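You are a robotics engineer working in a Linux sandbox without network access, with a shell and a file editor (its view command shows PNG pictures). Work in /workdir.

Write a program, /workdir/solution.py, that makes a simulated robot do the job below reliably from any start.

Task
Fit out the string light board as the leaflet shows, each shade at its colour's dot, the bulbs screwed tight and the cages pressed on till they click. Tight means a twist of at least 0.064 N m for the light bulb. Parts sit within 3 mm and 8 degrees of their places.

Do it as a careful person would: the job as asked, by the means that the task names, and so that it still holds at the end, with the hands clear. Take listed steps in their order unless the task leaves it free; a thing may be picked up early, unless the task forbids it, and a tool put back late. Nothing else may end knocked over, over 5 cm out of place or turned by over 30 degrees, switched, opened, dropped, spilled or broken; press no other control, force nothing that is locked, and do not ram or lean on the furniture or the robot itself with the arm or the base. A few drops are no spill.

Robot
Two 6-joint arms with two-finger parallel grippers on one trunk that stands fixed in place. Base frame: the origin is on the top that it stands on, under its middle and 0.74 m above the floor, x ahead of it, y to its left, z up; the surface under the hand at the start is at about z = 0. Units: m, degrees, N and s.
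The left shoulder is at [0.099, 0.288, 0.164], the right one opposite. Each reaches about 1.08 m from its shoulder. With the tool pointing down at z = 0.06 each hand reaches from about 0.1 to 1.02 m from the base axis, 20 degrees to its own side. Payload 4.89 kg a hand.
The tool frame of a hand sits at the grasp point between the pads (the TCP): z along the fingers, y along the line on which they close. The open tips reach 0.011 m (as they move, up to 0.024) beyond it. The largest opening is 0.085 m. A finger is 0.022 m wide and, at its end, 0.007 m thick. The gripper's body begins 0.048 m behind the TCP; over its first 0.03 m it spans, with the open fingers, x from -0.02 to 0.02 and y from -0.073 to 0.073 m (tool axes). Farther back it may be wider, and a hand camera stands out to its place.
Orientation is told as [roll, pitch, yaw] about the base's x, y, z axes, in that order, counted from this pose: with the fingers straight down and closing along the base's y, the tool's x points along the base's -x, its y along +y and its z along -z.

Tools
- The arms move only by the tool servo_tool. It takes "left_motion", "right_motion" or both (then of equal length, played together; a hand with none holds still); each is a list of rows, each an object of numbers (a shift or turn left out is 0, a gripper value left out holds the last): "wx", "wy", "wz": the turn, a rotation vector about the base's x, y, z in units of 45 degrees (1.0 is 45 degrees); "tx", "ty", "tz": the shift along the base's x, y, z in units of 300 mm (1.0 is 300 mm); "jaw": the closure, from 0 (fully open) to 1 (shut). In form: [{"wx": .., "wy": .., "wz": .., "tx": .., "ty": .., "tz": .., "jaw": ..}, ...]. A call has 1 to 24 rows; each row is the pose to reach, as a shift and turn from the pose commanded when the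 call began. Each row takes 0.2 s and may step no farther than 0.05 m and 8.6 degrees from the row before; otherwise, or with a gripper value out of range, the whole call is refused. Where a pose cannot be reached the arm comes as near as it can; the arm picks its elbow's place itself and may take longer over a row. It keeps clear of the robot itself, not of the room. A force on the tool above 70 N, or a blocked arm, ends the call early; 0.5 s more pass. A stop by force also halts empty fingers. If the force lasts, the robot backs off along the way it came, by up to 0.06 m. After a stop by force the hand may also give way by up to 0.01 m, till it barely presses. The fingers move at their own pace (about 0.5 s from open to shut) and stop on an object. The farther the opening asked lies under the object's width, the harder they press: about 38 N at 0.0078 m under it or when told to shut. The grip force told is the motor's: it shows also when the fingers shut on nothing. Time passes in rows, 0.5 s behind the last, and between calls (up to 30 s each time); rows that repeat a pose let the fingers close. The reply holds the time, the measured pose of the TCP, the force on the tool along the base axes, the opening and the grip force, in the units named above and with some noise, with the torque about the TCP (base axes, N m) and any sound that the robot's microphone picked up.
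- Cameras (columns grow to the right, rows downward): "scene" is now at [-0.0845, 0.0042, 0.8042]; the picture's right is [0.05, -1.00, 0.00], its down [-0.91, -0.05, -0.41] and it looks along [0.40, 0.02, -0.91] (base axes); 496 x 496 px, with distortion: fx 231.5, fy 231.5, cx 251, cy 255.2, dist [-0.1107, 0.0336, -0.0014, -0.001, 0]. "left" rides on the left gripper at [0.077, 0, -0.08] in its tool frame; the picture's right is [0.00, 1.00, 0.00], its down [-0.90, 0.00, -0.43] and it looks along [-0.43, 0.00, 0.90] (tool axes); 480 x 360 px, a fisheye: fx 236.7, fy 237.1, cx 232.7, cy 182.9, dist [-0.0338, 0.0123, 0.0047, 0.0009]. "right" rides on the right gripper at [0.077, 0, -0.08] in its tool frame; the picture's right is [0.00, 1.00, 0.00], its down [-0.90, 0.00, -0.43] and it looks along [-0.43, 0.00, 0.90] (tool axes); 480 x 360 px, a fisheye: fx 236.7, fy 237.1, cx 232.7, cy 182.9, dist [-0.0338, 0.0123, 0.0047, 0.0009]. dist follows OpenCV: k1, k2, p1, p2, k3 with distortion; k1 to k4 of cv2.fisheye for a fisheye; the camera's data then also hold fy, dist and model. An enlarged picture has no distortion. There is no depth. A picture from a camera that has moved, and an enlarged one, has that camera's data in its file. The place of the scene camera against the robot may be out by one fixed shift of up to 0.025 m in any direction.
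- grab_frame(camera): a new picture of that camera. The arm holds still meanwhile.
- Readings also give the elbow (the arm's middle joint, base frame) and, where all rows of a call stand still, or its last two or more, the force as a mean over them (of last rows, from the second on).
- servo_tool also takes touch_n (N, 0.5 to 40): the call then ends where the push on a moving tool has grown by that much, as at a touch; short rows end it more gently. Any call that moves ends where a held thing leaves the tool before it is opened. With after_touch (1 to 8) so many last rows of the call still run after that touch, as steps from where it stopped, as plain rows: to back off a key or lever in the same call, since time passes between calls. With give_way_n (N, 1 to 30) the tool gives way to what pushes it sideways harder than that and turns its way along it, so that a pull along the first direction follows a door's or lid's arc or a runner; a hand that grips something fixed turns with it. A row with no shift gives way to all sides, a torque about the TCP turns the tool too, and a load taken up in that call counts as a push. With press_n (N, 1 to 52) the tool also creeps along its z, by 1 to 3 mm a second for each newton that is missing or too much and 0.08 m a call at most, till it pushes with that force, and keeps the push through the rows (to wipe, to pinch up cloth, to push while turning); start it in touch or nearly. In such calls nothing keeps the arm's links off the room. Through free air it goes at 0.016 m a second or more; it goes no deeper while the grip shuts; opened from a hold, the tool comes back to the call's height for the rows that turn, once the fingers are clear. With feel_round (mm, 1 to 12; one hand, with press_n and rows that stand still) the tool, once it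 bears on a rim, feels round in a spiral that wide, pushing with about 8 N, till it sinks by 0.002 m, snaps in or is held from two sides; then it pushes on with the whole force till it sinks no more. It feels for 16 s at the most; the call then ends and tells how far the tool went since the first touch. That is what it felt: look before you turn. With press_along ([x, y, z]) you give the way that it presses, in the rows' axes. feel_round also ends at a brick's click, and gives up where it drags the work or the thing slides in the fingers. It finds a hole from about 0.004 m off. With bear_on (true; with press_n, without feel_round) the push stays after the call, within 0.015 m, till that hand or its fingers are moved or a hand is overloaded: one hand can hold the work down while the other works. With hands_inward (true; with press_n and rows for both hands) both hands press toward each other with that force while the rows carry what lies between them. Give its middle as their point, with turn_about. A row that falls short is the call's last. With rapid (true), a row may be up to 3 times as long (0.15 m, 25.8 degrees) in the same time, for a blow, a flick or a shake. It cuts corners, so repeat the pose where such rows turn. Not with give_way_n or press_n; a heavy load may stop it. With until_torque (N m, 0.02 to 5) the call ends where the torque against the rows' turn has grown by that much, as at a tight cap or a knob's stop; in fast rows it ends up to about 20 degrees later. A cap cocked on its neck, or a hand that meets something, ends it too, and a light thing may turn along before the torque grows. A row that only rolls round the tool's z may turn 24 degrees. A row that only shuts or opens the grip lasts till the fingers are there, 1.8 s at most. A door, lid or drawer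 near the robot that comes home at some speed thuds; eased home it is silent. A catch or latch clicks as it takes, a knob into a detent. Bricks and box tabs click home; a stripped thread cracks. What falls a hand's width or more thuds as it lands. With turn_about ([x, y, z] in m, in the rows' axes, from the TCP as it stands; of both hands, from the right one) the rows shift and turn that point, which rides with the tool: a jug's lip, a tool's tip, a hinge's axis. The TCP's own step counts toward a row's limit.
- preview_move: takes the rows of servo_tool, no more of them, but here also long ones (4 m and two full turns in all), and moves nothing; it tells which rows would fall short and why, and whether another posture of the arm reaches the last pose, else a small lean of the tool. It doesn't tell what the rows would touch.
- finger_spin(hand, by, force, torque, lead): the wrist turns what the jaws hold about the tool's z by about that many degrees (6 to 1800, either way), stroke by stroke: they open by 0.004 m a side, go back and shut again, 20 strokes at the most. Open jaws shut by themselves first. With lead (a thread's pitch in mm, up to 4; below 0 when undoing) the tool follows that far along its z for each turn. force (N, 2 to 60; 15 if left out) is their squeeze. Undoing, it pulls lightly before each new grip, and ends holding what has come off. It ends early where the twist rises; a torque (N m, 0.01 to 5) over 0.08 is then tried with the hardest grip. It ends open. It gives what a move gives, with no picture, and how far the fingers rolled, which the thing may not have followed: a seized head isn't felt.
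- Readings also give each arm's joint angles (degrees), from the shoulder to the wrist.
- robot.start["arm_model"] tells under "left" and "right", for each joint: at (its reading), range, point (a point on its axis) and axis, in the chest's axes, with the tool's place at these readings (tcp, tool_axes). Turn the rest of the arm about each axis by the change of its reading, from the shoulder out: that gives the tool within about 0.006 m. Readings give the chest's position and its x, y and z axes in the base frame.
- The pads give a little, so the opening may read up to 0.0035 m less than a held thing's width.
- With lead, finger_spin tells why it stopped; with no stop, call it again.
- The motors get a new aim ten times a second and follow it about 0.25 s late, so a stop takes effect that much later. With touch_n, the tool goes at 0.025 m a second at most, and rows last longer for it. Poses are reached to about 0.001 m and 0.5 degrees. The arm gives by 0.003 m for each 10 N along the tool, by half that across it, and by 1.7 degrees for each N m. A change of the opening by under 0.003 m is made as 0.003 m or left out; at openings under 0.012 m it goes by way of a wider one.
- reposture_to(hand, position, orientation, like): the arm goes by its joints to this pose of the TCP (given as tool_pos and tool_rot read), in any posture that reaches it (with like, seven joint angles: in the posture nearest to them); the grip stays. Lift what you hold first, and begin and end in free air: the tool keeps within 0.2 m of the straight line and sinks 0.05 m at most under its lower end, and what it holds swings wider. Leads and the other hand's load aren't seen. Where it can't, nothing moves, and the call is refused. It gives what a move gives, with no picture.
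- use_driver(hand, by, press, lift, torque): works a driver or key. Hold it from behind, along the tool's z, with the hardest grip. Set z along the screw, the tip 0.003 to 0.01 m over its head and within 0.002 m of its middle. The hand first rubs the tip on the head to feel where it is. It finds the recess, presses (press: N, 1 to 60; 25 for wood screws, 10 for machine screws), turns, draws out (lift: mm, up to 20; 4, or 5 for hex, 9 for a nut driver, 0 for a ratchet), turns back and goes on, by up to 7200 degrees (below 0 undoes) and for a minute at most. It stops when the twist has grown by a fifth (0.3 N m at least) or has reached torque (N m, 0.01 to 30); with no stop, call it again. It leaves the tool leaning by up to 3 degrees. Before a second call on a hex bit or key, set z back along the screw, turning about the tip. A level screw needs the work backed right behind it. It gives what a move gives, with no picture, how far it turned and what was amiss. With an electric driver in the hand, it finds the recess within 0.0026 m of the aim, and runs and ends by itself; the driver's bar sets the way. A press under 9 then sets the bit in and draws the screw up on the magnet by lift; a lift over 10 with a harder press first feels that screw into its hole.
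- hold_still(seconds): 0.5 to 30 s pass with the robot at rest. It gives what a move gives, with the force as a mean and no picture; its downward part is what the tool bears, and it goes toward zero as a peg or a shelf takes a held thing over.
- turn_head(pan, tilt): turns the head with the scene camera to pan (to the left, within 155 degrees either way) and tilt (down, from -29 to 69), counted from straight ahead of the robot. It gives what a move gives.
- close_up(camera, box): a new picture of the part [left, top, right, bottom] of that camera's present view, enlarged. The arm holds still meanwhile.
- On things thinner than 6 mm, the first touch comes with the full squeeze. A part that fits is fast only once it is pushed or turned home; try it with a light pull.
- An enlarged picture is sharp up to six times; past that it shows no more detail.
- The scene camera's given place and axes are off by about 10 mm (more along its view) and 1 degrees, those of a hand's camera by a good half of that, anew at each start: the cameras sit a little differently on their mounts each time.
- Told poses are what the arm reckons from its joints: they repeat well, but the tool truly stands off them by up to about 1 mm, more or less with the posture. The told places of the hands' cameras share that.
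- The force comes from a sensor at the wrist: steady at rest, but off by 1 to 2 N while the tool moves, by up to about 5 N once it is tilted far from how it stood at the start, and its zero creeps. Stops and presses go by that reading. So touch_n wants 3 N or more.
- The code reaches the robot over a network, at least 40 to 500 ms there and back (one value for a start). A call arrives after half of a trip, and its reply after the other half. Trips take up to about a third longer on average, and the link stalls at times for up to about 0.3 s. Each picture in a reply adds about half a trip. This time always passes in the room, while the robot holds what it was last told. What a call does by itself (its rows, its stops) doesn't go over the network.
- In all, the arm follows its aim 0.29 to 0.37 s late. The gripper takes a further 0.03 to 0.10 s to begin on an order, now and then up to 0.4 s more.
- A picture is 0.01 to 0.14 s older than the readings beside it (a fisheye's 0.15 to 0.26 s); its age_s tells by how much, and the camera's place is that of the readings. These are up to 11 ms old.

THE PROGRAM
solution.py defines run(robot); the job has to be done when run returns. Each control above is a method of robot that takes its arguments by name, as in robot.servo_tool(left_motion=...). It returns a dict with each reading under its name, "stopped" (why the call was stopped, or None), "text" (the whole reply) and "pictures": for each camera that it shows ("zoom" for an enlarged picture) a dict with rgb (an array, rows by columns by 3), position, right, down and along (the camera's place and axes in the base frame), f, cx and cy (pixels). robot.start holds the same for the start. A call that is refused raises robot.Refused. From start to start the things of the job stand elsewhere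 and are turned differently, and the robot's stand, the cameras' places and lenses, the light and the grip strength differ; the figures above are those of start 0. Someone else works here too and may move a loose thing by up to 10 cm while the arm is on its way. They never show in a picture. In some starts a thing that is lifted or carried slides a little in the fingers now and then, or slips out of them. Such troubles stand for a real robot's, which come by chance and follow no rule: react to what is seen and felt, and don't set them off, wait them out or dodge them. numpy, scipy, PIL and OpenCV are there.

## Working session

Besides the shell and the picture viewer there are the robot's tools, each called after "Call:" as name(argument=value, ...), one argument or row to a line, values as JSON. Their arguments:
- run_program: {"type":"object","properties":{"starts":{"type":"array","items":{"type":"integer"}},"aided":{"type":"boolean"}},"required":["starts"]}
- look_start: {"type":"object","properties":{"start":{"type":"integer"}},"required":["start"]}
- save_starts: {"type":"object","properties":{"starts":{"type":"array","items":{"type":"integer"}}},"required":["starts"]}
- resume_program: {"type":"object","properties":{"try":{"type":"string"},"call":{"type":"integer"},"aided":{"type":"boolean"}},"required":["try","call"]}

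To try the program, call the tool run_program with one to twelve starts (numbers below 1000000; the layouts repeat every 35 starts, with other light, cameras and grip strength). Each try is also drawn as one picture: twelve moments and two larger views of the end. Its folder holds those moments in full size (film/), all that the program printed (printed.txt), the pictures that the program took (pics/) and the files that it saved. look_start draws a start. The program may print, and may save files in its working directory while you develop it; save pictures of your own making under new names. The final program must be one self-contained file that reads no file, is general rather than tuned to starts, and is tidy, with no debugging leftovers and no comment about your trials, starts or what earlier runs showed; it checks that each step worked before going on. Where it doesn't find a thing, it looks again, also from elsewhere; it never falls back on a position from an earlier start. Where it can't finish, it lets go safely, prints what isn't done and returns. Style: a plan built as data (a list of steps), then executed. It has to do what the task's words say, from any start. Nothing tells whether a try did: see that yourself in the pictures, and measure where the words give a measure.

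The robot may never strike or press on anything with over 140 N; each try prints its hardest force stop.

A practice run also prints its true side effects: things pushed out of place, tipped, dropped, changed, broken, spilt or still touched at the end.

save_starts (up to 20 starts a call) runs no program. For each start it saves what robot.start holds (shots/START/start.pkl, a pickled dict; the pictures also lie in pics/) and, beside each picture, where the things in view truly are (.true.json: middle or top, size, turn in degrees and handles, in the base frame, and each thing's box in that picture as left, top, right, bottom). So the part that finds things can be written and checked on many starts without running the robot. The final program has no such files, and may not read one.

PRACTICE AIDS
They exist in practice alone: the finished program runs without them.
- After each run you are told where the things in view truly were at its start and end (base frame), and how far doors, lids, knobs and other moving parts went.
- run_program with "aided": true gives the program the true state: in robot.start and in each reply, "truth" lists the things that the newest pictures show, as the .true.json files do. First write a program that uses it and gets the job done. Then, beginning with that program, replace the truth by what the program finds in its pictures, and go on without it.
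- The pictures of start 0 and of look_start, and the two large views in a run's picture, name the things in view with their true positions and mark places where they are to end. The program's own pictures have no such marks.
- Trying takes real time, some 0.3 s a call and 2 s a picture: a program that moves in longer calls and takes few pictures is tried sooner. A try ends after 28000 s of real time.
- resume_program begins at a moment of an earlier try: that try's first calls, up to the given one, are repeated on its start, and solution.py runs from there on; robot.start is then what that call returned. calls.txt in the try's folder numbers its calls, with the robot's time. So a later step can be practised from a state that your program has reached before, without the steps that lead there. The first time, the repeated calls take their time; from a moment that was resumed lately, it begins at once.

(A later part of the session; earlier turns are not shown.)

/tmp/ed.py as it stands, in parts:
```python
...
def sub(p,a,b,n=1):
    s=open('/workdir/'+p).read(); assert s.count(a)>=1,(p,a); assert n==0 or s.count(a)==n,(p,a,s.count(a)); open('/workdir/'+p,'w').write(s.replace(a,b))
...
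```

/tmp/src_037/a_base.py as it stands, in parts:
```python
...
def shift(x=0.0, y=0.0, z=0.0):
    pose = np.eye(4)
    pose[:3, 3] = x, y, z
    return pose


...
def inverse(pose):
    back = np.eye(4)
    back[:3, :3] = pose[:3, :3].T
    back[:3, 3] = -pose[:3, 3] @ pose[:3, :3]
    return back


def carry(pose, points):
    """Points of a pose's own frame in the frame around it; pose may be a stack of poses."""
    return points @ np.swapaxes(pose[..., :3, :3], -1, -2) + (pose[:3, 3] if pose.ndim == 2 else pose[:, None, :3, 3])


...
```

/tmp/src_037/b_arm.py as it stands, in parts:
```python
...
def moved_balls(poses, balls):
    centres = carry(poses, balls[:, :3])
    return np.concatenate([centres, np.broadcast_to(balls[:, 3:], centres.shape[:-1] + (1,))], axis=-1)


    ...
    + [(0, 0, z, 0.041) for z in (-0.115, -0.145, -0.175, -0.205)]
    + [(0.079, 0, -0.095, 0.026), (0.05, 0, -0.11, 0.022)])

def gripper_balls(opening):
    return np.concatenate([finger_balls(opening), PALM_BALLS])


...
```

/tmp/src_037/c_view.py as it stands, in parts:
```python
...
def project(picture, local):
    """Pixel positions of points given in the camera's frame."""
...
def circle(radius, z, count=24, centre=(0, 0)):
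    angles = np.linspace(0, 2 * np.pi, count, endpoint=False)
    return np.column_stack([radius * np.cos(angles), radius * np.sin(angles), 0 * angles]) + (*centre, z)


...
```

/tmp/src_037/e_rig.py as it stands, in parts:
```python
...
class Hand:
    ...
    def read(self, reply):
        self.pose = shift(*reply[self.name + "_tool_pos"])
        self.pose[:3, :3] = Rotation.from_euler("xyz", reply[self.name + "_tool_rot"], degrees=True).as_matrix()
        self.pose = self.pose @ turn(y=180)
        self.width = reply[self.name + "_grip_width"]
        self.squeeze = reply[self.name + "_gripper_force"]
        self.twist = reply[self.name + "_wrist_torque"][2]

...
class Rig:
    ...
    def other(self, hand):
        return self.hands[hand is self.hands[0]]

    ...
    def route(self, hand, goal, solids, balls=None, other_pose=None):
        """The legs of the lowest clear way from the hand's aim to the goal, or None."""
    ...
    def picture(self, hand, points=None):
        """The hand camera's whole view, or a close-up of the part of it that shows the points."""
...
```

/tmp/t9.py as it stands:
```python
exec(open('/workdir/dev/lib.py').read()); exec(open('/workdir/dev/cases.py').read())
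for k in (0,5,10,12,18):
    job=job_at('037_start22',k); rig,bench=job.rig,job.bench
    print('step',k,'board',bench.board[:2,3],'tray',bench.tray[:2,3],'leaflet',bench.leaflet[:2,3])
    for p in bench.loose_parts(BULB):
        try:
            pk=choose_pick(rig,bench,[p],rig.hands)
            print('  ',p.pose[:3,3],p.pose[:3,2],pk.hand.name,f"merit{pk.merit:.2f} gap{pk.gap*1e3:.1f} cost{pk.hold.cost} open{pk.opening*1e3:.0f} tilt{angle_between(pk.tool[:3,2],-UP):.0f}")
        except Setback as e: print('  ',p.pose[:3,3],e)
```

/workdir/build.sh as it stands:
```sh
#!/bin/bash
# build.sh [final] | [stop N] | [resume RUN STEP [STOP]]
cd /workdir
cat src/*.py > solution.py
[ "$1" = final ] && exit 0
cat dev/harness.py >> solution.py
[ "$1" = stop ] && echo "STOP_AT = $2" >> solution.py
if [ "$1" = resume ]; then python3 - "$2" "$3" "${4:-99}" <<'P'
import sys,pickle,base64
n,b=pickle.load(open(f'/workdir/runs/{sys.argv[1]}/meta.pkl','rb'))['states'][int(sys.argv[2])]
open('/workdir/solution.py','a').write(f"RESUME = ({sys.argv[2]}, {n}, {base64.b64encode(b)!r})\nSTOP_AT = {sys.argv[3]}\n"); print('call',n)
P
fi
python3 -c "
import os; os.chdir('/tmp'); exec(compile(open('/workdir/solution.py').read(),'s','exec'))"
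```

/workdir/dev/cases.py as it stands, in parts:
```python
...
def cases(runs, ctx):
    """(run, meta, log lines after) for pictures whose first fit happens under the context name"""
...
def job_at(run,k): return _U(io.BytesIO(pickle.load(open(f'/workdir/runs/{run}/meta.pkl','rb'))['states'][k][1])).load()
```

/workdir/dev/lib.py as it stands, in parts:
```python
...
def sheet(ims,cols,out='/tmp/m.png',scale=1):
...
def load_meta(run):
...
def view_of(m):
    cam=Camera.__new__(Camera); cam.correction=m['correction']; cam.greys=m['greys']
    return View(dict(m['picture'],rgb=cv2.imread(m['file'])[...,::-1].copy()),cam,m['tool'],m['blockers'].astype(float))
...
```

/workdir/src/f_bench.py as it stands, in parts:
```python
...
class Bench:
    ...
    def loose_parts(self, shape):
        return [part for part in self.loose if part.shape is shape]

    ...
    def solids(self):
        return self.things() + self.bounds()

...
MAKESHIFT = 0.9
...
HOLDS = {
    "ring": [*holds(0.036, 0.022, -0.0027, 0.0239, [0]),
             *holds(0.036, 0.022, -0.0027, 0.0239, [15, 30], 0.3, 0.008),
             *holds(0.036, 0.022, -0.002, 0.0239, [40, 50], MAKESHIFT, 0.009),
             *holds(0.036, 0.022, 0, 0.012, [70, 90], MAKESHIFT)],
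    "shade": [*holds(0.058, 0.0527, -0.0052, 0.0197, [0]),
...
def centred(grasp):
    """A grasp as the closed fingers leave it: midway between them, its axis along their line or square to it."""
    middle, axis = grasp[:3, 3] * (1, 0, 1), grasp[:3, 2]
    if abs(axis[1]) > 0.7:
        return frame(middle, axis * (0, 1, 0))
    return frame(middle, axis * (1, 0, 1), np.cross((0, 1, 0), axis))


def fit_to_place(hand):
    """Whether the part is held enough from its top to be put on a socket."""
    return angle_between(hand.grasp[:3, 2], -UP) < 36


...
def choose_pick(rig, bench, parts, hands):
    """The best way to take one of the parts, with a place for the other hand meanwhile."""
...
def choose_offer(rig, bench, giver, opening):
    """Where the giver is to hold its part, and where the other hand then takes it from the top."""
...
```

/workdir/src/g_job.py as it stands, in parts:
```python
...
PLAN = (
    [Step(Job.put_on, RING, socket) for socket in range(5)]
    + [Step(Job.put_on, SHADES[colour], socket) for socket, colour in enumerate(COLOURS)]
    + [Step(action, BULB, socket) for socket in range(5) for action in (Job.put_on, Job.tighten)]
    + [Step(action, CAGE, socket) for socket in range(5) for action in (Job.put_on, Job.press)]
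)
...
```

Call:
resume_program(
  try="037_start22",
  call=63,
  aided=true,
)

```text
start 22: the program ran to its end; ended at 126 s after 10 calls; force stops 0; side effects: none; picture: runs/040_start22/film.png
truly, at the start (base frame, m): light board middle [0.37, -0.07, 0.031], turned -90.0 degrees; sealing ring middle [0.17, -0.06, 0.004], turned 20.0 degrees; red shade middle [0.293, -0.427, 0.009], turned 103.0 degrees; sealing ring middle [0.284, 0.052, 0.004], turned -112.0 degrees; yellow shade middle [0.203, 0.123, 0.009], turned -29.0 degrees; sealing ring middle [0.278, -0.009, 0.004], turned 106.0 degrees; green shade middle [0.202, 0.239, 0.009], turned -82.0 degrees; sealing ring middle [0.229, -0.125, 0.004], turned -88.0 degrees; blue shade middle [0.089, -0.167, 0.009], turned -142.0 degrees; sealing ring middle [0.252, -0.198, 0.004], turned -124.0 degrees; pink shade middle [0.301, 0.249, 0.009], turned -12.0 degrees; light bulb middle [0.473, 0.096, 0.019], turned -17.0 degrees; bulb cage middle [0.383, 0.274, 0.025], turned 100.0 degrees; light bulb middle [0.434, -0.004, 0.019], turned 88.0 degrees; bulb cage middle [0.411, 0.378, 0.025], turned 75.0 degrees; light bulb middle [0.48, -0.07, 0.044], turned -90.0 degrees
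truly, at the end (base frame, m): light board middle [0.37, -0.07, 0.031], turned -90.0 degrees; sealing ring middle [0.17, -0.06, 0.004], turned 20.0 degrees; red shade middle [0.293, -0.427, 0.009], turned 103.0 degrees; sealing ring middle [0.284, 0.052, 0.004], turned -112.0 degrees; yellow shade middle [0.203, 0.123, 0.009], turned -29.0 degrees; sealing ring middle [0.278, -0.009, 0.004], turned 106.0 degrees; green shade middle [0.202, 0.239, 0.009], turned -82.0 degrees; sealing ring middle [0.229, -0.125, 0.004], turned -88.0 degrees; blue shade middle [0.089, -0.167, 0.009], turned -142.0 degrees; sealing ring middle [0.252, -0.198, 0.004], turned -124.0 degrees; pink shade middle [0.301, 0.249, 0.009], turned -12.0 degrees; light bulb middle [0.473, 0.096, 0.019], turned -17.0 degrees; bulb cage middle [0.383, 0.274, 0.025], turned 100.0 degrees; light bulb middle [0.434, -0.004, 0.019], turned 88.0 degrees; bulb cage middle [0.411, 0.378, 0.025], turned 75.0 degrees; light bulb middle [0.48, -0.07, 0.044], turned -90.0 degrees
```

```bash
cd /workdir && cat > /tmp/t11.py <<'E'
exec(open('/workdir/dev/lib.py').read())
ims=[]
for m in load_meta('040_start22'):
    if 'other' not in m: continue
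    v=view_of(m); im=(np.clip(v.picture['rgb']/255.,0,1)**0.6*255).astype(np.uint8).copy()
    for b in moved_balls(m['other'],gripper_balls(0.085)):
        loc=carry(inverse(v.pose),b[:3]); u,w=project(v.picture,loc)
        cv2.circle(im,(int(u),int(w)),int(b[3]/loc[2]*v.picture['f']),(0,255,0),1,cv2.LINE_AA)
    ims.append(im)
sheet(ims,3)
E
python3 /tmp/t11.py
```

```text
(no output)
```

View /tmp/m.png

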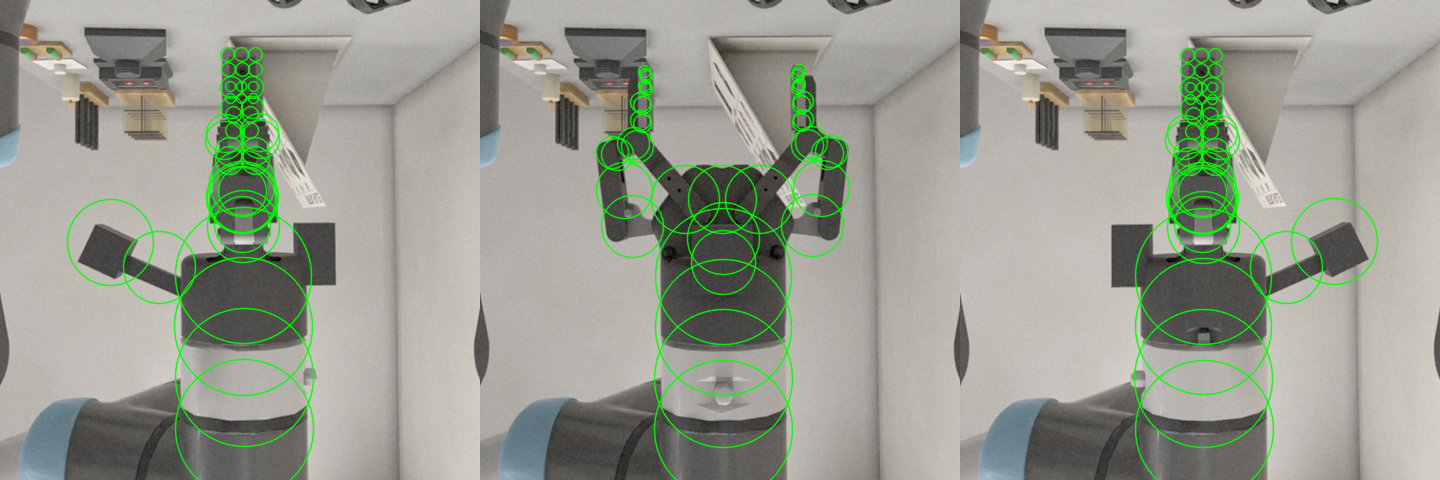

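```bash
cd /workdir && cat /tmp/t2.py; cat > /tmp/e1.py <<'E'
exec(open('/tmp/ed.py').read())
sub('src/b_arm.py','''    + [(0.079, 0, -0.095, 0.026), (0.05, 0, -0.11, 0.022)])''','''    + [(-0.04, y, -0.097, 0.019) for y in (-0.008, 0.008)]    # the box opposite the camera
    + [(0.079, 0, -0.095, 0.026), (0.05, 0, -0.11, 0.022)])''')
E
python3 /tmp/e1.py; python3 /tmp/t9.py | tail -6
```

```text
exec(open('/workdir/dev/lib.py').read()); exec(open('/workdir/dev/cases.py').read())
import time,sys
for s in sys.argv[1:]:
    run=f'032_start{s}'; out=[]; T=0
    for k in [*range(10),*range(10,30,2)]:
        try: J=job_at(run,k)
        except KeyError: continue
        b=J.bench; st=PLAN[k]; t=time.process_time()
        try:
            p=choose_pick(J.rig,b,b.loose_parts(st.shape),J.rig.hands)
            o=J.rig.other(p.hand); ok=J.rig.route(o,p.park,b.solids()) is not None
            if p.hold.cost>0.5 or p.gap<0.003 or not ok: out.append(f'{k}:{st.shape.kind} c{p.hold.cost} g{p.gap*1e3:.0f} {"" if ok else "NOPARK"}')
        except Setback as e: out.append(f'{k}:{e}')
        T=max(T,time.process_time()-t)
    print(s,f'{T:.1f}',out,flush=True)
   [ 0.4815 -0.0713  0.044 ] [ 0.0011 -0.0001  1.    ] right merit1.26 gap22.1 cost0.0 open55 tilt0
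   [ 0.483  -0.253   0.0186] [1. 0. 0.] right merit0.59 gap9.9 cost0.45 open31 tilt0
   [0.472  0.095  0.0186] [-0.9659  0.2588  0.    ] right merit-0.52 gap9.7 cost0.9 open55 tilt30
   [ 0.433  -0.005   0.0186] [-0. -1.  0.] right merit1.94 gap8.6 cost1.1 open85 tilt0
step 18 board [ 0.3755 -0.0554] tray [ 0.4813 -0.0707] leaflet [ 0.5436 -0.0784]
   [ 0.4356 -0.0034  0.0185] [-0.0391 -0.9992 -0.0004] right merit1.48 gap4.7 cost1.1 open85 tilt10
```

```bash
cd /workdir && cat > /tmp/t2.py <<'E'
exec(open('/workdir/dev/lib.py').read()); exec(open('/workdir/dev/cases.py').read())
import time,sys
runs=[os.path.basename(d) for d in sorted(glob.glob(sys.argv[2] if len(sys.argv)>2 else 'runs/03[47]_*'))][int(sys.argv[1])::2]
for run in runs:
    out=[]; T=0
    for k in [*range(10),*range(10,30,2)]:
        try: J=job_at(run,k)
        except KeyError: continue
        b=J.bench; st=PLAN[k]; t=time.process_time()
        if not b.loose_parts(st.shape): continue
        try:
            p=choose_pick(J.rig,b,b.loose_parts(st.shape),J.rig.hands)
            o=J.rig.other(p.hand); ok=J.rig.route(o,p.park,b.solids()) is not None
            if p.hold.cost>0.5 or p.gap<0.003 or not ok: out.append(f'{k}:{st.shape.kind} c{p.hold.cost} g{p.gap*1e3:.0f} {"" if ok else "NOPARK"}')
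            h=p.hand; h.load,h.grasp,h.opening,h.aim=st.shape,centred(inverse(p.tool)@p.part.pose),p.hold.closed,p.tool@shift(z=-0.045); o.aim=p.park; b.loose.remove(p.part)
            if p.hold.cost<MAKESHIFT and not fit_to_place(h): choose_offer(J.rig,b,h,HOLDS[st.shape.kind][0].width+0.018)
        except Setback as e: out.append(f'{k}:{e}')
        T=max(T,time.process_time()-t)
    print(run,f'{T:.1f}',out,flush=True)
E
(timeout 560 python3 /tmp/t2.py 0 > /tmp/o0 2>&1 &) ; timeout 560 python3 /tmp/t2.py 1; sleep 20; cat /tmp/o0
```

```text
034_start106 3.3 []
034_start109 2.1 []
034_start111 2.0 ['10:bulb c0.9 g12 ', '12:bulb c0.9 g12 ', '14:bulb c0.9 g10 ', '16:bulb c0.9 g9 ', '18:bulb c0.9 g8 ']
034_start117 3.0 ['18:bulb c0.9 g9 ']
034_start120 1.8 []
034_start76 2.1 ['10:bulb c0.9 g13 ', '12:bulb c0.9 g11 ', '14:bulb c0.9 g10 ', '16:bulb c0.9 g10 ', '18:bulb c0.9 g9 ']
037_start147 5.1 []
037_start153 1.8 []
037_start157 2.3 ['16:bulb c0.9 g8 ', '18:bulb c1.1 g15 ']
037_start20 7.0 []
037_start22 3.3 ['10:bulb c1.1 g10 ', '12:bulb c1.1 g9 ', '14:bulb c1.1 g6 ', '16:bulb c1.1 g6 ', '18:bulb c1.1 g5 ']
037_start24 2.2 []
034_start105 3.4 []
034_start108 2.0 []
034_start110 3.6 []
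034_start115 3.5 []
034_start119 3.6 []
034_start124 3.3 []
037_start142 3.9 []
037_start148 2.0 []
037_start156 2.3 []
037_start158 3.2 []
037_start21 3.2 []
037_start23 1.7 []
```

```bash
cd /workdir && ./build.sh && cp -r src /tmp/src_041
```

```text
(no output)
```

Call:
run_program(
  starts=[25,26,27,28,29,30,31,32,33,34,57,192],
  aided=false,
)

```text
start 25: the program ran to its end; ended at 1488 s after 798 calls; force stops 0; side effects: none; picture: runs/041_start25/film.png
truly, at the start (base frame, m): light board middle [0.363, -0.092, 0.031], turned -91.0 degrees; sealing ring middle [0.265, 0.068, 0.004], turned -45.0 degrees; red shade middle [0.276, -0.487, 0.009], turned 164.0 degrees; sealing ring middle [0.125, -0.046, 0.004], turned 13.0 degrees; yellow shade middle [0.144, 0.049, 0.009], turned -174.0 degrees; sealing ring middle [0.216, -0.033, 0.004], turned 138.0 degrees; green shade middle [0.101, 0.243, 0.009], turned 126.0 degrees; sealing ring middle [0.248, -0.255, 0.004], turned 129.0 degrees; blue shade middle [0.269, -0.347, 0.009], turned 178.0 degrees; sealing ring middle [0.278, -0.112, 0.004], turned -125.0 degrees; pink shade middle [0.268, 0.321, 0.009], turned -146.0 degrees; light bulb middle [0.454, 0.044, 0.044], turned -87.0 degrees; bulb cage middle [0.362, 0.226, 0.025], turned -66.0 degrees; light bulb middle [0.458, -0.014, 0.044], turned -87.0 degrees; bulb cage middle [0.379, 0.385, 0.025], turned -71.0 degrees; light bulb middle [0.461, -0.072, 0.044], turned -87.0 degrees
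truly, at the end (base frame, m): light board middle [0.367, -0.089, 0.031], turned -92.0 degrees; red shade middle [0.373, 0.081, 0.062], turned -129.0 degrees; yellow shade middle [0.37, 0.003, 0.062], turned -161.0 degrees; green shade middle [0.368, -0.075, 0.062], turned 144.0 degrees; blue shade middle [0.365, -0.152, 0.062], turned 96.0 degrees; pink shade middle [0.362, -0.23, 0.062], turned -48.0 degrees; light bulb middle [0.363, -0.231, 0.08], turned -76.0 degrees; bulb cage middle [0.362, -0.23, 0.095], turned 55.0 degrees; light bulb middle [0.365, -0.153, 0.08], turned -27.0 degrees; bulb cage middle [0.365, -0.152, 0.095], turned 177.0 degrees; light bulb middle [0.37, 0.003, 0.08], turned -21.0 degrees; bulb cage middle [0.373, 0.081, 0.095], turned 160.0 degrees; light bulb middle [0.368, -0.075, 0.08], turned -80.0 degrees; bulb cage middle [0.37, 0.003, 0.095], turned -18.0 degrees; light bulb middle [0.373, 0.081, 0.08], turned -27.0 degrees; bulb cage middle [0.368, -0.075, 0.095], turned -91.0 degrees
put_on: the part is not in the fingers as it was taken
put_on: the fingers didn't find the cage
put_on: the part is not in the fingers as it was taken
put_on: the cage is not where it was seen
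The board is fitted out.
calls 798 t 1488 pics 130 cpu 89

start 26: the program ran to its end; ended at 1584 s after 792 calls; force stops 0; side effects: none; picture: runs/041_start26/film.png
truly, at the start (base frame, m): light board middle [0.37, 0.03, 0.031], turned -90.0 degrees; sealing ring middle [0.268, 0.177, 0.004], turned -90.0 degrees; red shade middle [0.202, -0.368, 0.009], turned 122.0 degrees; sealing ring middle [0.277, 0.099, 0.004], turned -72.0 degrees; yellow shade middle [0.162, 0.245, 0.009], turned 117.0 degrees; sealing ring middle [0.202, -0.065, 0.004], turned -89.0 degrees; green shade middle [0.194, 0.343, 0.009], turned 10.0 degrees; sealing ring middle [0.282, 0.027, 0.004], turned -154.0 degrees; blue shade middle [0.165, -0.186, 0.009], turned 117.0 degrees; sealing ring middle [0.278, -0.066, 0.004], turned -101.0 degrees; pink shade middle [0.297, 0.411, 0.009], turned -91.0 degrees; light bulb middle [0.447, 0.194, 0.018], turned -52.0 degrees; bulb cage middle [0.458, 0.386, 0.025], turned 68.0 degrees; light bulb middle [0.479, 0.084, 0.044], turned -90.0 degrees; bulb cage middle [0.459, 0.503, 0.025], turned 8.0 degrees; light bulb middle [0.479, 0.026, 0.044], turned -90.0 degrees
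truly, at the end (base frame, m): light board middle [0.368, 0.03, 0.031], turned -90.0 degrees; sealing ring middle [0.367, 0.199, 0.049], turned 86.0 degrees; red shade middle [0.367, 0.2, 0.062], turned 104.0 degrees; sealing ring middle [0.367, 0.121, 0.049], turned -74.0 degrees; yellow shade middle [0.367, 0.122, 0.062], turned 119.0 degrees; sealing ring middle [0.368, -0.035, 0.049], turned -91.0 degrees; green shade middle [0.367, 0.044, 0.062], turned -107.0 degrees; sealing ring middle [0.368, 0.044, 0.049], turned -168.0 degrees; blue shade middle [0.368, -0.034, 0.062], turned 17.0 degrees; sealing ring middle [0.369, -0.112, 0.049], turned -112.0 degrees; pink shade middle [0.368, -0.111, 0.062], turned 0.0 degrees; light bulb middle [0.369, -0.112, 0.08], turned -5.0 degrees; bulb cage middle [0.367, 0.044, 0.095], turned -178.0 degrees; light bulb middle [0.368, -0.034, 0.08], turned -91.0 degrees; bulb cage middle [0.368, -0.111, 0.095], turned -179.0 degrees; light bulb middle [0.367, 0.044, 0.08], turned -157.0 degrees
put_on: the fingers didn't find the ring
put_on: the ring is not where it was seen
The board is fitted out.
calls 792 t 1584 pics 126 cpu 94

start 27: the program ran to its end; ended at 1567 s after 732 calls; force stops 0; side effects: none; picture: runs/041_start27/film.png
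truly, at the start (base frame, m): light board middle [0.37, -0.07, 0.031], turned -90.0 degrees; sealing ring middle [0.267, 0.069, 0.004], turned -89.0 degrees; red shade middle [0.392, -0.491, 0.009], turned -2.0 degrees; sealing ring middle [0.234, 0.003, 0.004], turned -86.0 degrees; yellow shade middle [0.184, 0.071, 0.009], turned -95.0 degrees; sealing ring middle [0.239, -0.067, 0.004], turned -69.0 degrees; green shade middle [0.165, 0.235, 0.009], turned -28.0 degrees; sealing ring middle [0.255, -0.163, 0.004], turned -95.0 degrees; blue shade middle [0.077, -0.177, 0.009], turned 9.0 degrees; sealing ring middle [0.233, -0.24, 0.004], turned 154.0 degrees; pink shade middle [0.16, 0.332, 0.009], turned 104.0 degrees; light bulb middle [0.481, 0.078, 0.044], turned -87.0 degrees; bulb cage middle [0.513, 0.329, 0.025], turned 6.0 degrees; light bulb middle [0.484, 0.02, 0.044], turned -87.0 degrees; bulb cage middle [0.348, 0.306, 0.025], turned 19.0 degrees; light bulb middle [0.487, -0.038, 0.044], turned -87.0 degrees
truly, at the end (base frame, m): light board middle [0.382, -0.055, 0.031], turned -91.0 degrees; sealing ring middle [0.383, 0.116, 0.049], turned 89.0 degrees; red shade middle [0.384, 0.116, 0.062], turned 57.0 degrees; sealing ring middle [0.382, 0.037, 0.049], turned -45.0 degrees; yellow shade middle [0.382, 0.037, 0.062], turned -96.0 degrees; sealing ring middle [0.382, -0.041, 0.049], turned -71.0 degrees; green shade middle [0.382, -0.041, 0.062], turned -29.0 degrees; sealing ring middle [0.38, -0.117, 0.049], turned -90.0 degrees; blue shade middle [0.382, -0.119, 0.062], turned -52.0 degrees; sealing ring middle [0.38, -0.196, 0.049], turned 147.0 degrees; pink shade middle [0.38, -0.196, 0.062], turned -46.0 degrees; light bulb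 middle [0.381, -0.118, 0.08], turned -87.0 degrees; bulb cage middle [0.384, 0.116, 0.095], turned 1.0 degrees; light bulb middle [0.382, -0.041, 0.08], turned -12.0 degrees; bulb cage middle [0.382, -0.041, 0.095], turned 136.0 degrees; light bulb middle [0.383, 0.037, 0.08], turned -11.0 degrees
The board is fitted out.
calls 732 t 1567 pics 113 cpu 73

start 28: the program ran to its end; ended at 1434 s after 701 calls; force stops 0; side effects: none; picture: runs/041_start28/film.png
truly, at the start (base frame, m): light board middle [0.339, -0.118, 0.031], turned -90.0 degrees; sealing ring middle [0.236, 0.075, 0.004], turned 126.0 degrees; red shade middle [0.33, -0.531, 0.009], turned 162.0 degrees; sealing ring middle [0.259, -0.118, 0.004], turned -101.0 degrees; yellow shade middle [0.1, 0.06, 0.009], turned 103.0 degrees; sealing ring middle [0.233, -0.014, 0.004], turned -127.0 degrees; green shade middle [0.276, 0.283, 0.009], turned 98.0 degrees; sealing ring middle [0.16, -0.115, 0.004], turned -105.0 degrees; blue shade middle [0.302, -0.421, 0.009], turned 32.0 degrees; sealing ring middle [0.235, -0.186, 0.004], turned -148.0 degrees; pink shade middle [0.176, 0.308, 0.009], turned -96.0 degrees; light bulb middle [0.46, -0.02, 0.044], turned -89.0 degrees; bulb cage middle [0.355, 0.232, 0.038], turned -98.0 degrees; light bulb middle [0.461, -0.078, 0.044], turned -89.0 degrees; bulb cage middle [0.397, 0.352, 0.025], turned 161.0 degrees; light bulb middle [0.463, -0.136, 0.044], turned -89.0 degrees
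truly, at the end (base frame, m): light board middle [0.335, -0.12, 0.031], turned -89.0 degrees; sealing ring middle [0.334, -0.028, 0.049], turned 129.0 degrees; red shade middle [0.333, 0.049, 0.062], turned -134.0 degrees; sealing ring middle [0.335, -0.107, 0.049], turned -94.0 degrees; yellow shade middle [0.333, -0.028, 0.062], turned 104.0 degrees; sealing ring middle [0.333, 0.05, 0.049], turned 48.0 degrees; green shade middle [0.334, -0.106, 0.062], turned 104.0 degrees; sealing ring middle [0.335, -0.184, 0.049], turned -105.0 degrees; blue shade middle [0.336, -0.184, 0.062], turned 45.0 degrees; sealing ring middle [0.336, -0.261, 0.049], turned -138.0 degrees; pink shade middle [0.336, -0.261, 0.062], turned 166.0 degrees; light bulb middle [0.334, -0.028, 0.08], turned -8.0 degrees; bulb cage middle [0.333, 0.049, 0.095], turned 163.0 degrees; light bulb middle [0.335, -0.106, 0.08], turned -13.0 degrees; bulb cage middle [0.333, -0.028, 0.095], turned 2.0 degrees; light bulb middle [0.336, -0.184, 0.08], turned -153.0 degrees
The board is fitted out.
calls 701 t 1434 pics 109 cpu 72

start 29: the program ran to its end; ended at 480 s after 245 calls; force stops 0; side effects: none; picture: runs/041_start29/film.png
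truly, at the start (base frame, m): light board middle [0.37, -0.47, 0.031], turned -90.0 degrees; sealing ring middle [0.179, -0.357, 0.004], turned 38.0 degrees; red shade middle [0.226, -0.78, 0.009], turned -107.0 degrees; sealing ring middle [0.229, -0.436, 0.004], turned -67.0 degrees; yellow shade middle [0.137, -0.27, 0.009], turned 17.0 degrees; sealing ring middle [0.188, -0.505, 0.004], turned 156.0 degrees; green shade middle [0.186, -0.1, 0.009], turned -176.0 degrees; sealing ring middle [0.251, -0.535, 0.004], turned -66.0 degrees; blue shade middle [0.114, -0.69, 0.009], turned 77.0 degrees; sealing ring middle [0.157, -0.575, 0.004], turned 23.0 degrees; pink shade middle [0.143, -0.002, 0.009], turned 171.0 degrees; light bulb middle [0.463, -0.258, 0.019], turned 3.0 degrees; bulb cage middle [0.286, -0.162, 0.038], turned -68.0 degrees; light bulb middle [0.48, -0.412, 0.044], turned -90.0 degrees; bulb cage middle [0.387, -0.045, 0.025], turned 126.0 degrees; light bulb middle [0.48, -0.47, 0.044], turned -90.0 degrees
truly, at the end (base frame, m): light board middle [0.37, -0.47, 0.031], turned -90.0 degrees; sealing ring middle [0.179, -0.357, 0.004], turned 38.0 degrees; red shade middle [0.226, -0.78, 0.009], turned -107.0 degrees; sealing ring middle [0.229, -0.436, 0.004], turned -67.0 degrees; yellow shade middle [0.137, -0.27, 0.009], turned 17.0 degrees; sealing ring middle [0.188, -0.505, 0.004], turned 156.0 degrees; green shade middle [0.186, -0.1, 0.009], turned -176.0 degrees; sealing ring middle [0.251, -0.535, 0.004], turned -66.0 degrees; blue shade middle [0.114, -0.69, 0.009], turned 77.0 degrees; sealing ring middle [0.157, -0.575, 0.004], turned 23.0 degrees; pink shade middle [0.143, -0.002, 0.009], turned 171.0 degrees; light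 bulb middle [0.463, -0.258, 0.019], turned 3.0 degrees; bulb cage middle [0.286, -0.162, 0.038], turned -68.0 degrees; light bulb middle [0.48, -0.412, 0.044], turned -90.0 degrees; bulb cage middle [0.387, -0.045, 0.025], turned 126.0 degrees; light bulb middle [0.48, -0.47, 0.044], turned -90.0 degrees
survey: the left arm fell short
survey: the left arm fell short
survey: the left arm fell short
survey: the left arm fell short
survey: the left arm fell short
survey: the left arm fell short
survey: the left arm fell short
survey: the left arm fell short
Not done: put_on the ring at the red dot
Not done: put_on the ring at the yellow dot
Not done: put_on the ring at the green dot
Not done: put_on the ring at the blue dot
Not done: put_on the ring at the pink dot
Not done: put_on the shade at the red dot
Not done: put_on the shade at the yellow dot
Not done: put_on the shade at the green dot
Not done: put_on the shade at the blue dot
Not done: put_on the shade at the pink dot
Not done: put_on the bulb at the red dot
Not done: tighten the bulb at the red dot
Not done: put_on the bulb at the yellow dot
Not done: tighten the bulb at the yellow dot
Not done: put_on the bulb at the green dot
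Not done: tighten the bulb at the green dot
Not done: put_on the bulb at the blue dot
Not done: tighten the bulb at the blue dot
Not done: put_on the bulb at the pink dot
Not done: tighten the bulb at the pink dot
Not done: put_on the cage at the red dot
Not done: press the cage at the red dot
Not done: put_on the cage at the yellow dot
Not done: press the cage at the yellow dot
Not done: put_on the cage at the green dot
Not done: press the cage at the green dot
Not done: put_on the cage at the blue dot
Not done: press the cage at the blue dot
Not done: put_on the cage at the pink dot
Not done: press the cage at the pink dot
calls 245 t 480 pics 99 cpu 45

start 30: the simulator could not run this start; take another

start 31: the program ran to its end; ended at 1780 s after 787 calls; force stops 1, the hardest at 70 N; side effects: none; picture: runs/041_start31/film.png
truly, at the start (base frame, m): light board middle [0.37, -0.07, 0.031], turned -90.0 degrees; sealing ring middle [0.201, 0.022, 0.004], turned 178.0 degrees; red shade middle [0.306, -0.475, 0.009], turned -161.0 degrees; sealing ring middle [0.276, -0.037, 0.004], turned -84.0 degrees; yellow shade middle [0.188, 0.151, 0.009], turned 150.0 degrees; sealing ring middle [0.267, -0.117, 0.004], turned -90.0 degrees; green shade middle [0.178, 0.25, 0.009], turned 86.0 degrees; sealing ring middle [0.183, -0.154, 0.004], turned 110.0 degrees; blue shade middle [0.191, -0.291, 0.009], turned 112.0 degrees; sealing ring middle [0.271, -0.177, 0.004], turned -80.0 degrees; pink shade middle [0.188, 0.366, 0.009], turned 67.0 degrees; light bulb middle [0.461, 0.165, 0.018], turned -178.0 degrees; bulb cage middle [0.281, 0.248, 0.038], turned -119.0 degrees; light bulb middle [0.476, 0.019, 0.044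], turned -86.0 degrees; bulb cage middle [0.511, 0.322, 0.025], turned 106.0 degrees; light bulb middle [0.48, -0.039, 0.044], turned -86.0 degrees
truly, at the end (base frame, m): light board middle [0.363, -0.065, 0.031], turned -90.0 degrees; sealing ring middle [0.363, 0.026, 0.049], turned -177.0 degrees; red shade middle [0.362, 0.105, 0.062], turned -162.0 degrees; sealing ring middle [0.363, 0.104, 0.049], turned 89.0 degrees; yellow shade middle [0.363, 0.026, 0.062], turned 149.0 degrees; sealing ring middle [0.363, -0.206, 0.049], turned -88.0 degrees; green shade middle [0.363, -0.05, 0.062], turned 86.0 degrees; sealing ring middle [0.363, -0.052, 0.049], turned 111.0 degrees; blue shade middle [0.363, -0.129, 0.062], turned 22.0 degrees; sealing ring middle [0.364, -0.13, 0.049], turned -20.0 degrees; pink shade middle [0.363, -0.207, 0.062], turned -110.0 degrees; light bulb middle [0.363, -0.129, 0.08], turned -45.0 degrees; bulb cage middle [0.362, 0.105, 0.095], turned -119.0 degrees; light bulb middle [0.363, -0.051, 0.08], turned -85.0 degrees; bulb cage middle [0.363, -0.05, 0.095], turned -1.0 degrees; light bulb middle [0.363, 0.027, 0.08], turned -25.0 degrees
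put_on: stopped in row 1 (left hand): the force on the tool passed its limit at 70 N (the readings are from after the stop); the commanded pose is now the measured one
The board is fitted out.
calls 787 t 1780 pics 113 cpu 78

start 32: the program ran to its end; ended at 1576 s after 765 calls; force stops 0; side effects: none; picture: runs/041_start32/film.png
truly, at the start (base frame, m): light board middle [0.37, -0.17, 0.031], turned -90.0 degrees; sealing ring middle [0.259, -0.064, 0.004], turned 18.0 degrees; red shade middle [0.271, -0.492, 0.009], turned -59.0 degrees; sealing ring middle [0.273, -0.188, 0.004], turned 23.0 degrees; yellow shade middle [0.12, -0.077, 0.009], turned -27.0 degrees; sealing ring middle [0.19, -0.166, 0.004], turned 34.0 degrees; green shade middle [0.19, 0.145, 0.009], turned 75.0 degrees; sealing ring middle [0.177, -0.233, 0.004], turned 79.0 degrees; blue shade middle [0.2, -0.377, 0.009], turned 16.0 degrees; sealing ring middle [0.176, -0.299, 0.004], turned 105.0 degrees; pink shade middle [0.135, 0.267, 0.009], turned 39.0 degrees; light bulb middle [0.487, 0.007, 0.019], turned -25.0 degrees; bulb cage middle [0.317, 0.162, 0.025], turned -103.0 degrees; light bulb middle [0.48, -0.112, 0.044], turned -90.0 degrees; bulb cage middle [0.426, 0.206, 0.025], turned 60.0 degrees; light bulb middle [0.48, -0.17, 0.044], turned -90.0 degrees
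truly, at the end (base frame, m): light board middle [0.366, -0.169, 0.031], turned -90.0 degrees; sealing ring middle [0.365, -0.001, 0.049], turned -176.0 degrees; red shade middle [0.364, 0.001, 0.062], turned -39.0 degrees; sealing ring middle [0.366, -0.077, 0.049], turned 32.0 degrees; yellow shade middle [0.366, -0.077, 0.062], turned -27.0 degrees; sealing ring middle [0.366, -0.155, 0.049], turned -2.0 degrees; green shade middle [0.366, -0.155, 0.062], turned 75.0 degrees; sealing ring middle [0.367, -0.234, 0.049], turned 136.0 degrees; blue shade middle [0.366, -0.233, 0.062], turned -3.0 degrees; pink shade middle [0.368, -0.311, 0.062], turned -30.0 degrees; light bulb middle [0.367, -0.311, 0.08], turned 11.0 degrees; bulb cage middle [0.366, -0.233, 0.095], turned 2.0 degrees; light bulb middle [0.366, -0.077, 0.08], turned -11.0 degrees; bulb cage middle [0.366, -0.155, 0.095], turned -58.0 degrees; light bulb middle [0.366, -0.155, 0.08], turned -89.0 degrees; bulb cage middle [0.368, -0.311, 0.095], turned 13.0 degrees
put_on: the bulb had to be moved to where it can be taken well
The board is fitted out.
calls 765 t 1576 pics 113 cpu 73

start 33: the program ran to its end; ended at 1556 s after 742 calls; force stops 0; side effects: none; picture: runs/041_start33/film.png
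truly, at the start (base frame, m): light board middle [0.37, -0.07, 0.031], turned -90.0 degrees; sealing ring middle [0.29, 0.138, 0.004], turned -89.0 degrees; red shade middle [0.22, -0.395, 0.009], turned -36.0 degrees; sealing ring middle [0.225, 0.046, 0.004], turned 134.0 degrees; yellow shade middle [0.204, 0.144, 0.009], turned -31.0 degrees; sealing ring middle [0.2, -0.136, 0.004], turned 63.0 degrees; green shade middle [0.23, 0.237, 0.009], turned -103.0 degrees; sealing ring middle [0.272, -0.119, 0.004], turned -73.0 degrees; blue shade middle [0.219, -0.301, 0.009], turned -86.0 degrees; sealing ring middle [0.235, -0.209, 0.004], turned -104.0 degrees; pink shade middle [0.177, 0.354, 0.009], turned 135.0 degrees; light bulb middle [0.462, 0.097, 0.044], turned -85.0 degrees; bulb cage middle [0.351, 0.275, 0.038], turned -99.0 degrees; light bulb middle [0.466, 0.039, 0.044], turned -85.0 degrees; bulb cage middle [0.423, 0.369, 0.025], turned 47.0 degrees; light bulb middle [0.471, -0.019, 0.044], turned -85.0 degrees
truly, at the end (base frame, m): light board middle [0.368, -0.071, 0.031], turned -90.0 degrees; sealing ring middle [0.369, 0.022, 0.049], turned -91.0 degrees; red shade middle [0.367, 0.099, 0.062], turned -36.0 degrees; sealing ring middle [0.367, 0.1, 0.049], turned -44.0 degrees; yellow shade middle [0.368, 0.021, 0.062], turned -31.0 degrees; sealing ring middle [0.369, -0.135, 0.049], turned 68.0 degrees; green shade middle [0.369, -0.057, 0.062], turned -103.0 degrees; sealing ring middle [0.369, -0.056, 0.049], turned -70.0 degrees; blue shade middle [0.369, -0.135, 0.062], turned -166.0 degrees; sealing ring middle [0.371, -0.213, 0.049], turned -90.0 degrees; pink shade middle [0.37, -0.212, 0.062], turned -35.0 degrees;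 light bulb middle [0.369, -0.135, 0.08], turned -85.0 degrees; bulb cage middle [0.367, 0.099, 0.095], turned -100.0 degrees; light bulb middle [0.368, -0.057, 0.08], turned -24.0 degrees; bulb cage middle [0.368, 0.021, 0.095], turned -180.0 degrees; light bulb middle [0.368, 0.021, 0.08], turned -16.0 degrees
The board is fitted out.
calls 742 t 1556 pics 112 cpu 72

start 34: the program ran to its end; ended at 1596 s after 733 calls; force stops 0; side effects: none; picture: runs/041_start34/film.png
truly, at the start (base frame, m): light board middle [0.37, -0.07, 0.031], turned -90.0 degrees; sealing ring middle [0.284, 0.086, 0.004], turned -169.0 degrees; red shade middle [0.206, -0.397, 0.009], turned 95.0 degrees; sealing ring middle [0.178, -0.004, 0.004], turned -169.0 degrees; yellow shade middle [0.144, 0.073, 0.009], turned -88.0 degrees; sealing ring middle [0.252, -0.142, 0.004], turned -141.0 degrees; green shade middle [0.104, 0.226, 0.009], turned -118.0 degrees; sealing ring middle [0.181, -0.111, 0.004], turned -92.0 degrees; blue shade middle [0.138, -0.199, 0.009], turned -61.0 degrees; sealing ring middle [0.267, -0.208, 0.004], turned -124.0 degrees; pink shade middle [0.35, 0.373, 0.009], turned -175.0 degrees; light bulb middle [0.476, 0.109, 0.019], turned 10.0 degrees; bulb cage middle [0.276, 0.269, 0.025], turned -64.0 degrees; light bulb middle [0.46, -0.02, 0.044], turned -90.0 degrees; bulb cage middle [0.434, 0.371, 0.025], turned 111.0 degrees; light bulb middle [0.46, -0.078, 0.044], turned -90.0 degrees
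truly, at the end (base frame, m): light board middle [0.367, -0.069, 0.031], turned -90.0 degrees; sealing ring middle [0.367, 0.101, 0.049], turned -1.0 degrees; red shade middle [0.365, 0.1, 0.062], turned 84.0 degrees; sealing ring middle [0.367, -0.055, 0.049], turned -133.0 degrees; yellow shade middle [0.366, 0.023, 0.062], turned -87.0 degrees; sealing ring middle [0.367, -0.135, 0.049], turned -86.0 degrees; green shade middle [0.367, -0.055, 0.062], turned -118.0 degrees; sealing ring middle [0.367, 0.022, 0.049], turned -90.0 degrees; blue shade middle [0.367, -0.134, 0.062], turned -121.0 degrees; sealing ring middle [0.367, -0.211, 0.049], turned -120.0 degrees; pink shade middle [0.367, -0.212, 0.062], turned 159.0 degrees; light bulb middle [0.367, -0.211, 0.08], turned 26.0 degrees; bulb cage middle [0.367, -0.212, 0.095], turned 178.0 degrees; light bulb middle [0.367, 0.023, 0.08], turned -16.0 degrees; bulb cage middle [0.367, -0.134, 0.095], turned 2.0 degrees; light bulb middle [0.367, -0.055, 0.08], turned -160.0 degrees
The board is fitted out.
calls 733 t 1596 pics 109 cpu 64

start 57: the program ran to its end; ended at 1681 s after 823 calls; force stops 0; side effects: none; picture: runs/041_start57/film.png
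truly, at the start (base frame, m): light board middle [0.37, -0.07, 0.031], turned -90.0 degrees; sealing ring middle [0.17, -0.06, 0.004], turned 20.0 degrees; red shade middle [0.293, -0.427, 0.009], turned 103.0 degrees; sealing ring middle [0.284, 0.052, 0.004], turned -112.0 degrees; yellow shade middle [0.203, 0.123, 0.009], turned -29.0 degrees; sealing ring middle [0.278, -0.009, 0.004], turned 106.0 degrees; green shade middle [0.202, 0.239, 0.009], turned -82.0 degrees; sealing ring middle [0.229, -0.125, 0.004], turned -88.0 degrees; blue shade middle [0.089, -0.167, 0.009], turned -142.0 degrees; sealing ring middle [0.252, -0.198, 0.004], turned -124.0 degrees; pink shade middle [0.301, 0.249, 0.009], turned -12.0 degrees; light bulb middle [0.473, 0.096, 0.019], turned -17.0 degrees; bulb cage middle [0.383, 0.274, 0.025], turned 100.0 degrees; light bulb middle [0.434, -0.004, 0.019], turned 88.0 degrees; bulb cage middle [0.411, 0.378, 0.025], turned 75.0 degrees; light bulb middle [0.48, -0.07, 0.044], turned -90.0 degrees
truly, at the end (base frame, m): light board middle [0.377, -0.069, 0.031], turned -90.0 degrees; sealing ring middle [0.375, 0.101, 0.049], turned -179.0 degrees; red shade middle [0.376, 0.101, 0.062], turned 124.0 degrees; sealing ring middle [0.378, -0.211, 0.049], turned -115.0 degrees; yellow shade middle [0.377, 0.022, 0.062], turned -30.0 degrees; sealing ring middle [0.378, -0.132, 0.049], turned 50.0 degrees; green shade middle [0.377, -0.055, 0.062], turned 17.0 degrees; sealing ring middle [0.376, 0.021, 0.049], turned -89.0 degrees; blue shade middle [0.377, -0.134, 0.062], turned 129.0 degrees; sealing ring middle [0.376, -0.055, 0.049], turned -140.0 degrees; pink shade middle [0.378, -0.211, 0.062], turned -14.0 degrees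; light bulb middle [0.378, -0.211, 0.08], turned -55.0 degrees; bulb cage middle [0.378, -0.211, 0.095], turned -1.0 degrees; light bulb middle [0.377, -0.055, 0.08], turned -69.0 degrees; bulb cage middle [0.376, 0.101, 0.095], turned 148.0 degrees; light bulb middle [0.376, 0.023, 0.08], turned -84.0 degrees
put_on: the bulb had to be moved to where it can be taken well
put_on: the part is not in the fingers as it was taken
put_on: the bulb had to be moved to where it can be taken well
The board is fitted out.
calls 823 t 1681 pics 120 cpu 88

start 192: the program ran to its end; ended at 1611 s after 775 calls; force stops 0; side effects: none; picture: runs/041_start192/film.png
truly, at the start (base frame, m): light board middle [0.356, -0.058, 0.031], turned -88.0 degrees; sealing ring middle [0.167, 0.137, 0.004], turned 71.0 degrees; red shade middle [0.08, -0.235, 0.009], turned -39.0 degrees; sealing ring middle [0.254, 0.001, 0.004], turned -22.0 degrees; yellow shade middle [0.265, 0.135, 0.009], turned -90.0 degrees; sealing ring middle [0.26, -0.19, 0.004], turned -94.0 degrees; green shade middle [0.234, 0.232, 0.009], turned 76.0 degrees; sealing ring middle [0.238, -0.127, 0.004], turned -75.0 degrees; blue shade middle [0.231, -0.303, 0.009], turned -1.0 degrees; sealing ring middle [0.08, -0.127, 0.004], turned -3.0 degrees; pink shade middle [0.172, 0.331, 0.009], turned -73.0 degrees; light bulb middle [0.475, 0.101, 0.018], turned 82.0 degrees; bulb cage middle [0.394, 0.28, 0.038], turned -68.0 degrees; light bulb middle [0.48, -0.012, 0.044], turned -90.0 degrees; bulb cage middle [0.286, 0.32, 0.025], turned -45.0 degrees; light bulb middle [0.48, -0.07, 0.044], turned -90.0 degrees
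truly, at the end (base frame, m): light board middle [0.361, -0.056, 0.031], turned -88.0 degrees; sealing ring middle [0.362, -0.12, 0.049], turned 74.0 degrees; red shade middle [0.356, 0.114, 0.062], turned -69.0 degrees; sealing ring middle [0.355, 0.114, 0.049], turned 150.0 degrees; yellow shade middle [0.359, 0.036, 0.062], turned -90.0 degrees; sealing ring middle [0.365, -0.198, 0.049], turned -87.0 degrees; green shade middle [0.361, -0.042, 0.062], turned 159.0 degrees; sealing ring middle [0.36, -0.042, 0.049], turned -11.0 degrees; blue shade middle [0.363, -0.119, 0.062], turned -70.0 degrees; sealing ring middle [0.358, 0.037, 0.049], turned 3.0 degrees; pink shade middle [0.365, -0.198, 0.062], turned -33.0 degrees; light bulb middle [0.365, -0.198, 0.08], turned -9.0 degrees; bulb cage middle [0.356, 0.114, 0.095], turned -127.0 degrees; light bulb middle [0.356, 0.114, 0.08], turned -18.0 degrees; bulb cage middle [0.365, -0.198, 0.095], turned -169.0 degrees; light bulb middle [0.361, -0.042, 0.08], turned -85.0 degrees
put_on: the bulb had to be moved to where it can be taken well
The board is fitted out.
calls 775 t 1610 pics 113 cpu 80
```

Call:
look_start(
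  start=29,
)

```text
t: 0.0
left_tool_pos: [0.5541, -0.0899, 0.2871]
left_tool_rot: [0.0, 0.0, 0.0]
left_wrist_force: [0.0, 0.0, 0.0]
left_wrist_torque: [0.0, 0.0, 0.0]
left_grip_width: 0.0852
left_gripper_force: 0.0
left_joint angles: [35.0, 28.9, 0.0, 62.2, 91.0, 90.0, 35.0]
left_elbow: [0.2239, 0.296, 0.536]
right_tool_pos: [0.35, -0.9003, 0.2541]
right_tool_rot: [0.1, -0.1, 0.0]
right_wrist_force: [0.0, 0.0, 0.0]
right_wrist_torque: [0.0, 0.0, 0.0]
right_grip_width: 0.0852
right_gripper_force: 0.0
right_joint angles: [-72.7, 8.5, 0.0, 94.5, 102.9, 89.9, -72.8]
right_elbow: [0.0849, -0.4782, 0.584]
chest position: [0.0, -0.0001, 0.164]
chest axes: [[1.0, -0.0002, 0.0], [0.0002, 1.0, 0.0], [0.0, 0.0, 1.0]]
head pan, tilt: [-33.3, 61.1]
pictures: runs/042_start29/pics/000_scene.png, runs/042_start29/pics/000_right.png, runs/042_start29/pics/000_left.png
```

Call:
look_start(
  start=65,
)

```text
t: 0.0
left_tool_pos: [0.5222, 0.2049, 0.2833]
left_tool_rot: [0.0, 0.0, 0.0]
left_wrist_force: [0.0, 0.0, 0.0]
left_wrist_torque: [0.0, 0.0, 0.0]
left_grip_width: 0.0852
left_gripper_force: 0.0
left_joint angles: [9.7, 0.7, 0.0, 98.6, 99.3, 90.0, 9.7]
left_elbow: [0.064, 0.4119, 0.589]
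right_tool_pos: [0.5045, -0.2455, 0.2782]
right_tool_rot: [0.0, 0.0, -0.1]
right_wrist_force: [0.0, 0.0, 0.0]
right_wrist_torque: [0.0, 0.0, 0.0]
right_grip_width: 0.0852
right_gripper_force: 0.1
right_joint angles: [5.1, -3.7, 0.0, 103.7, 100.0, 90.0, 5.2]
right_elbow: [0.032, -0.416, 0.588]
chest position: [0.0, -0.0, 0.1643]
chest axes: [[1.0, -0.0002, 0.0], [0.0002, 1.0, 0.0], [0.0, 0.0, 1.0]]
head pan, tilt: [-2.6, 65.7]
pictures: runs/043_start65/pics/000_scene.png, runs/043_start65/pics/000_right.png, runs/043_start65/pics/000_left.png
```

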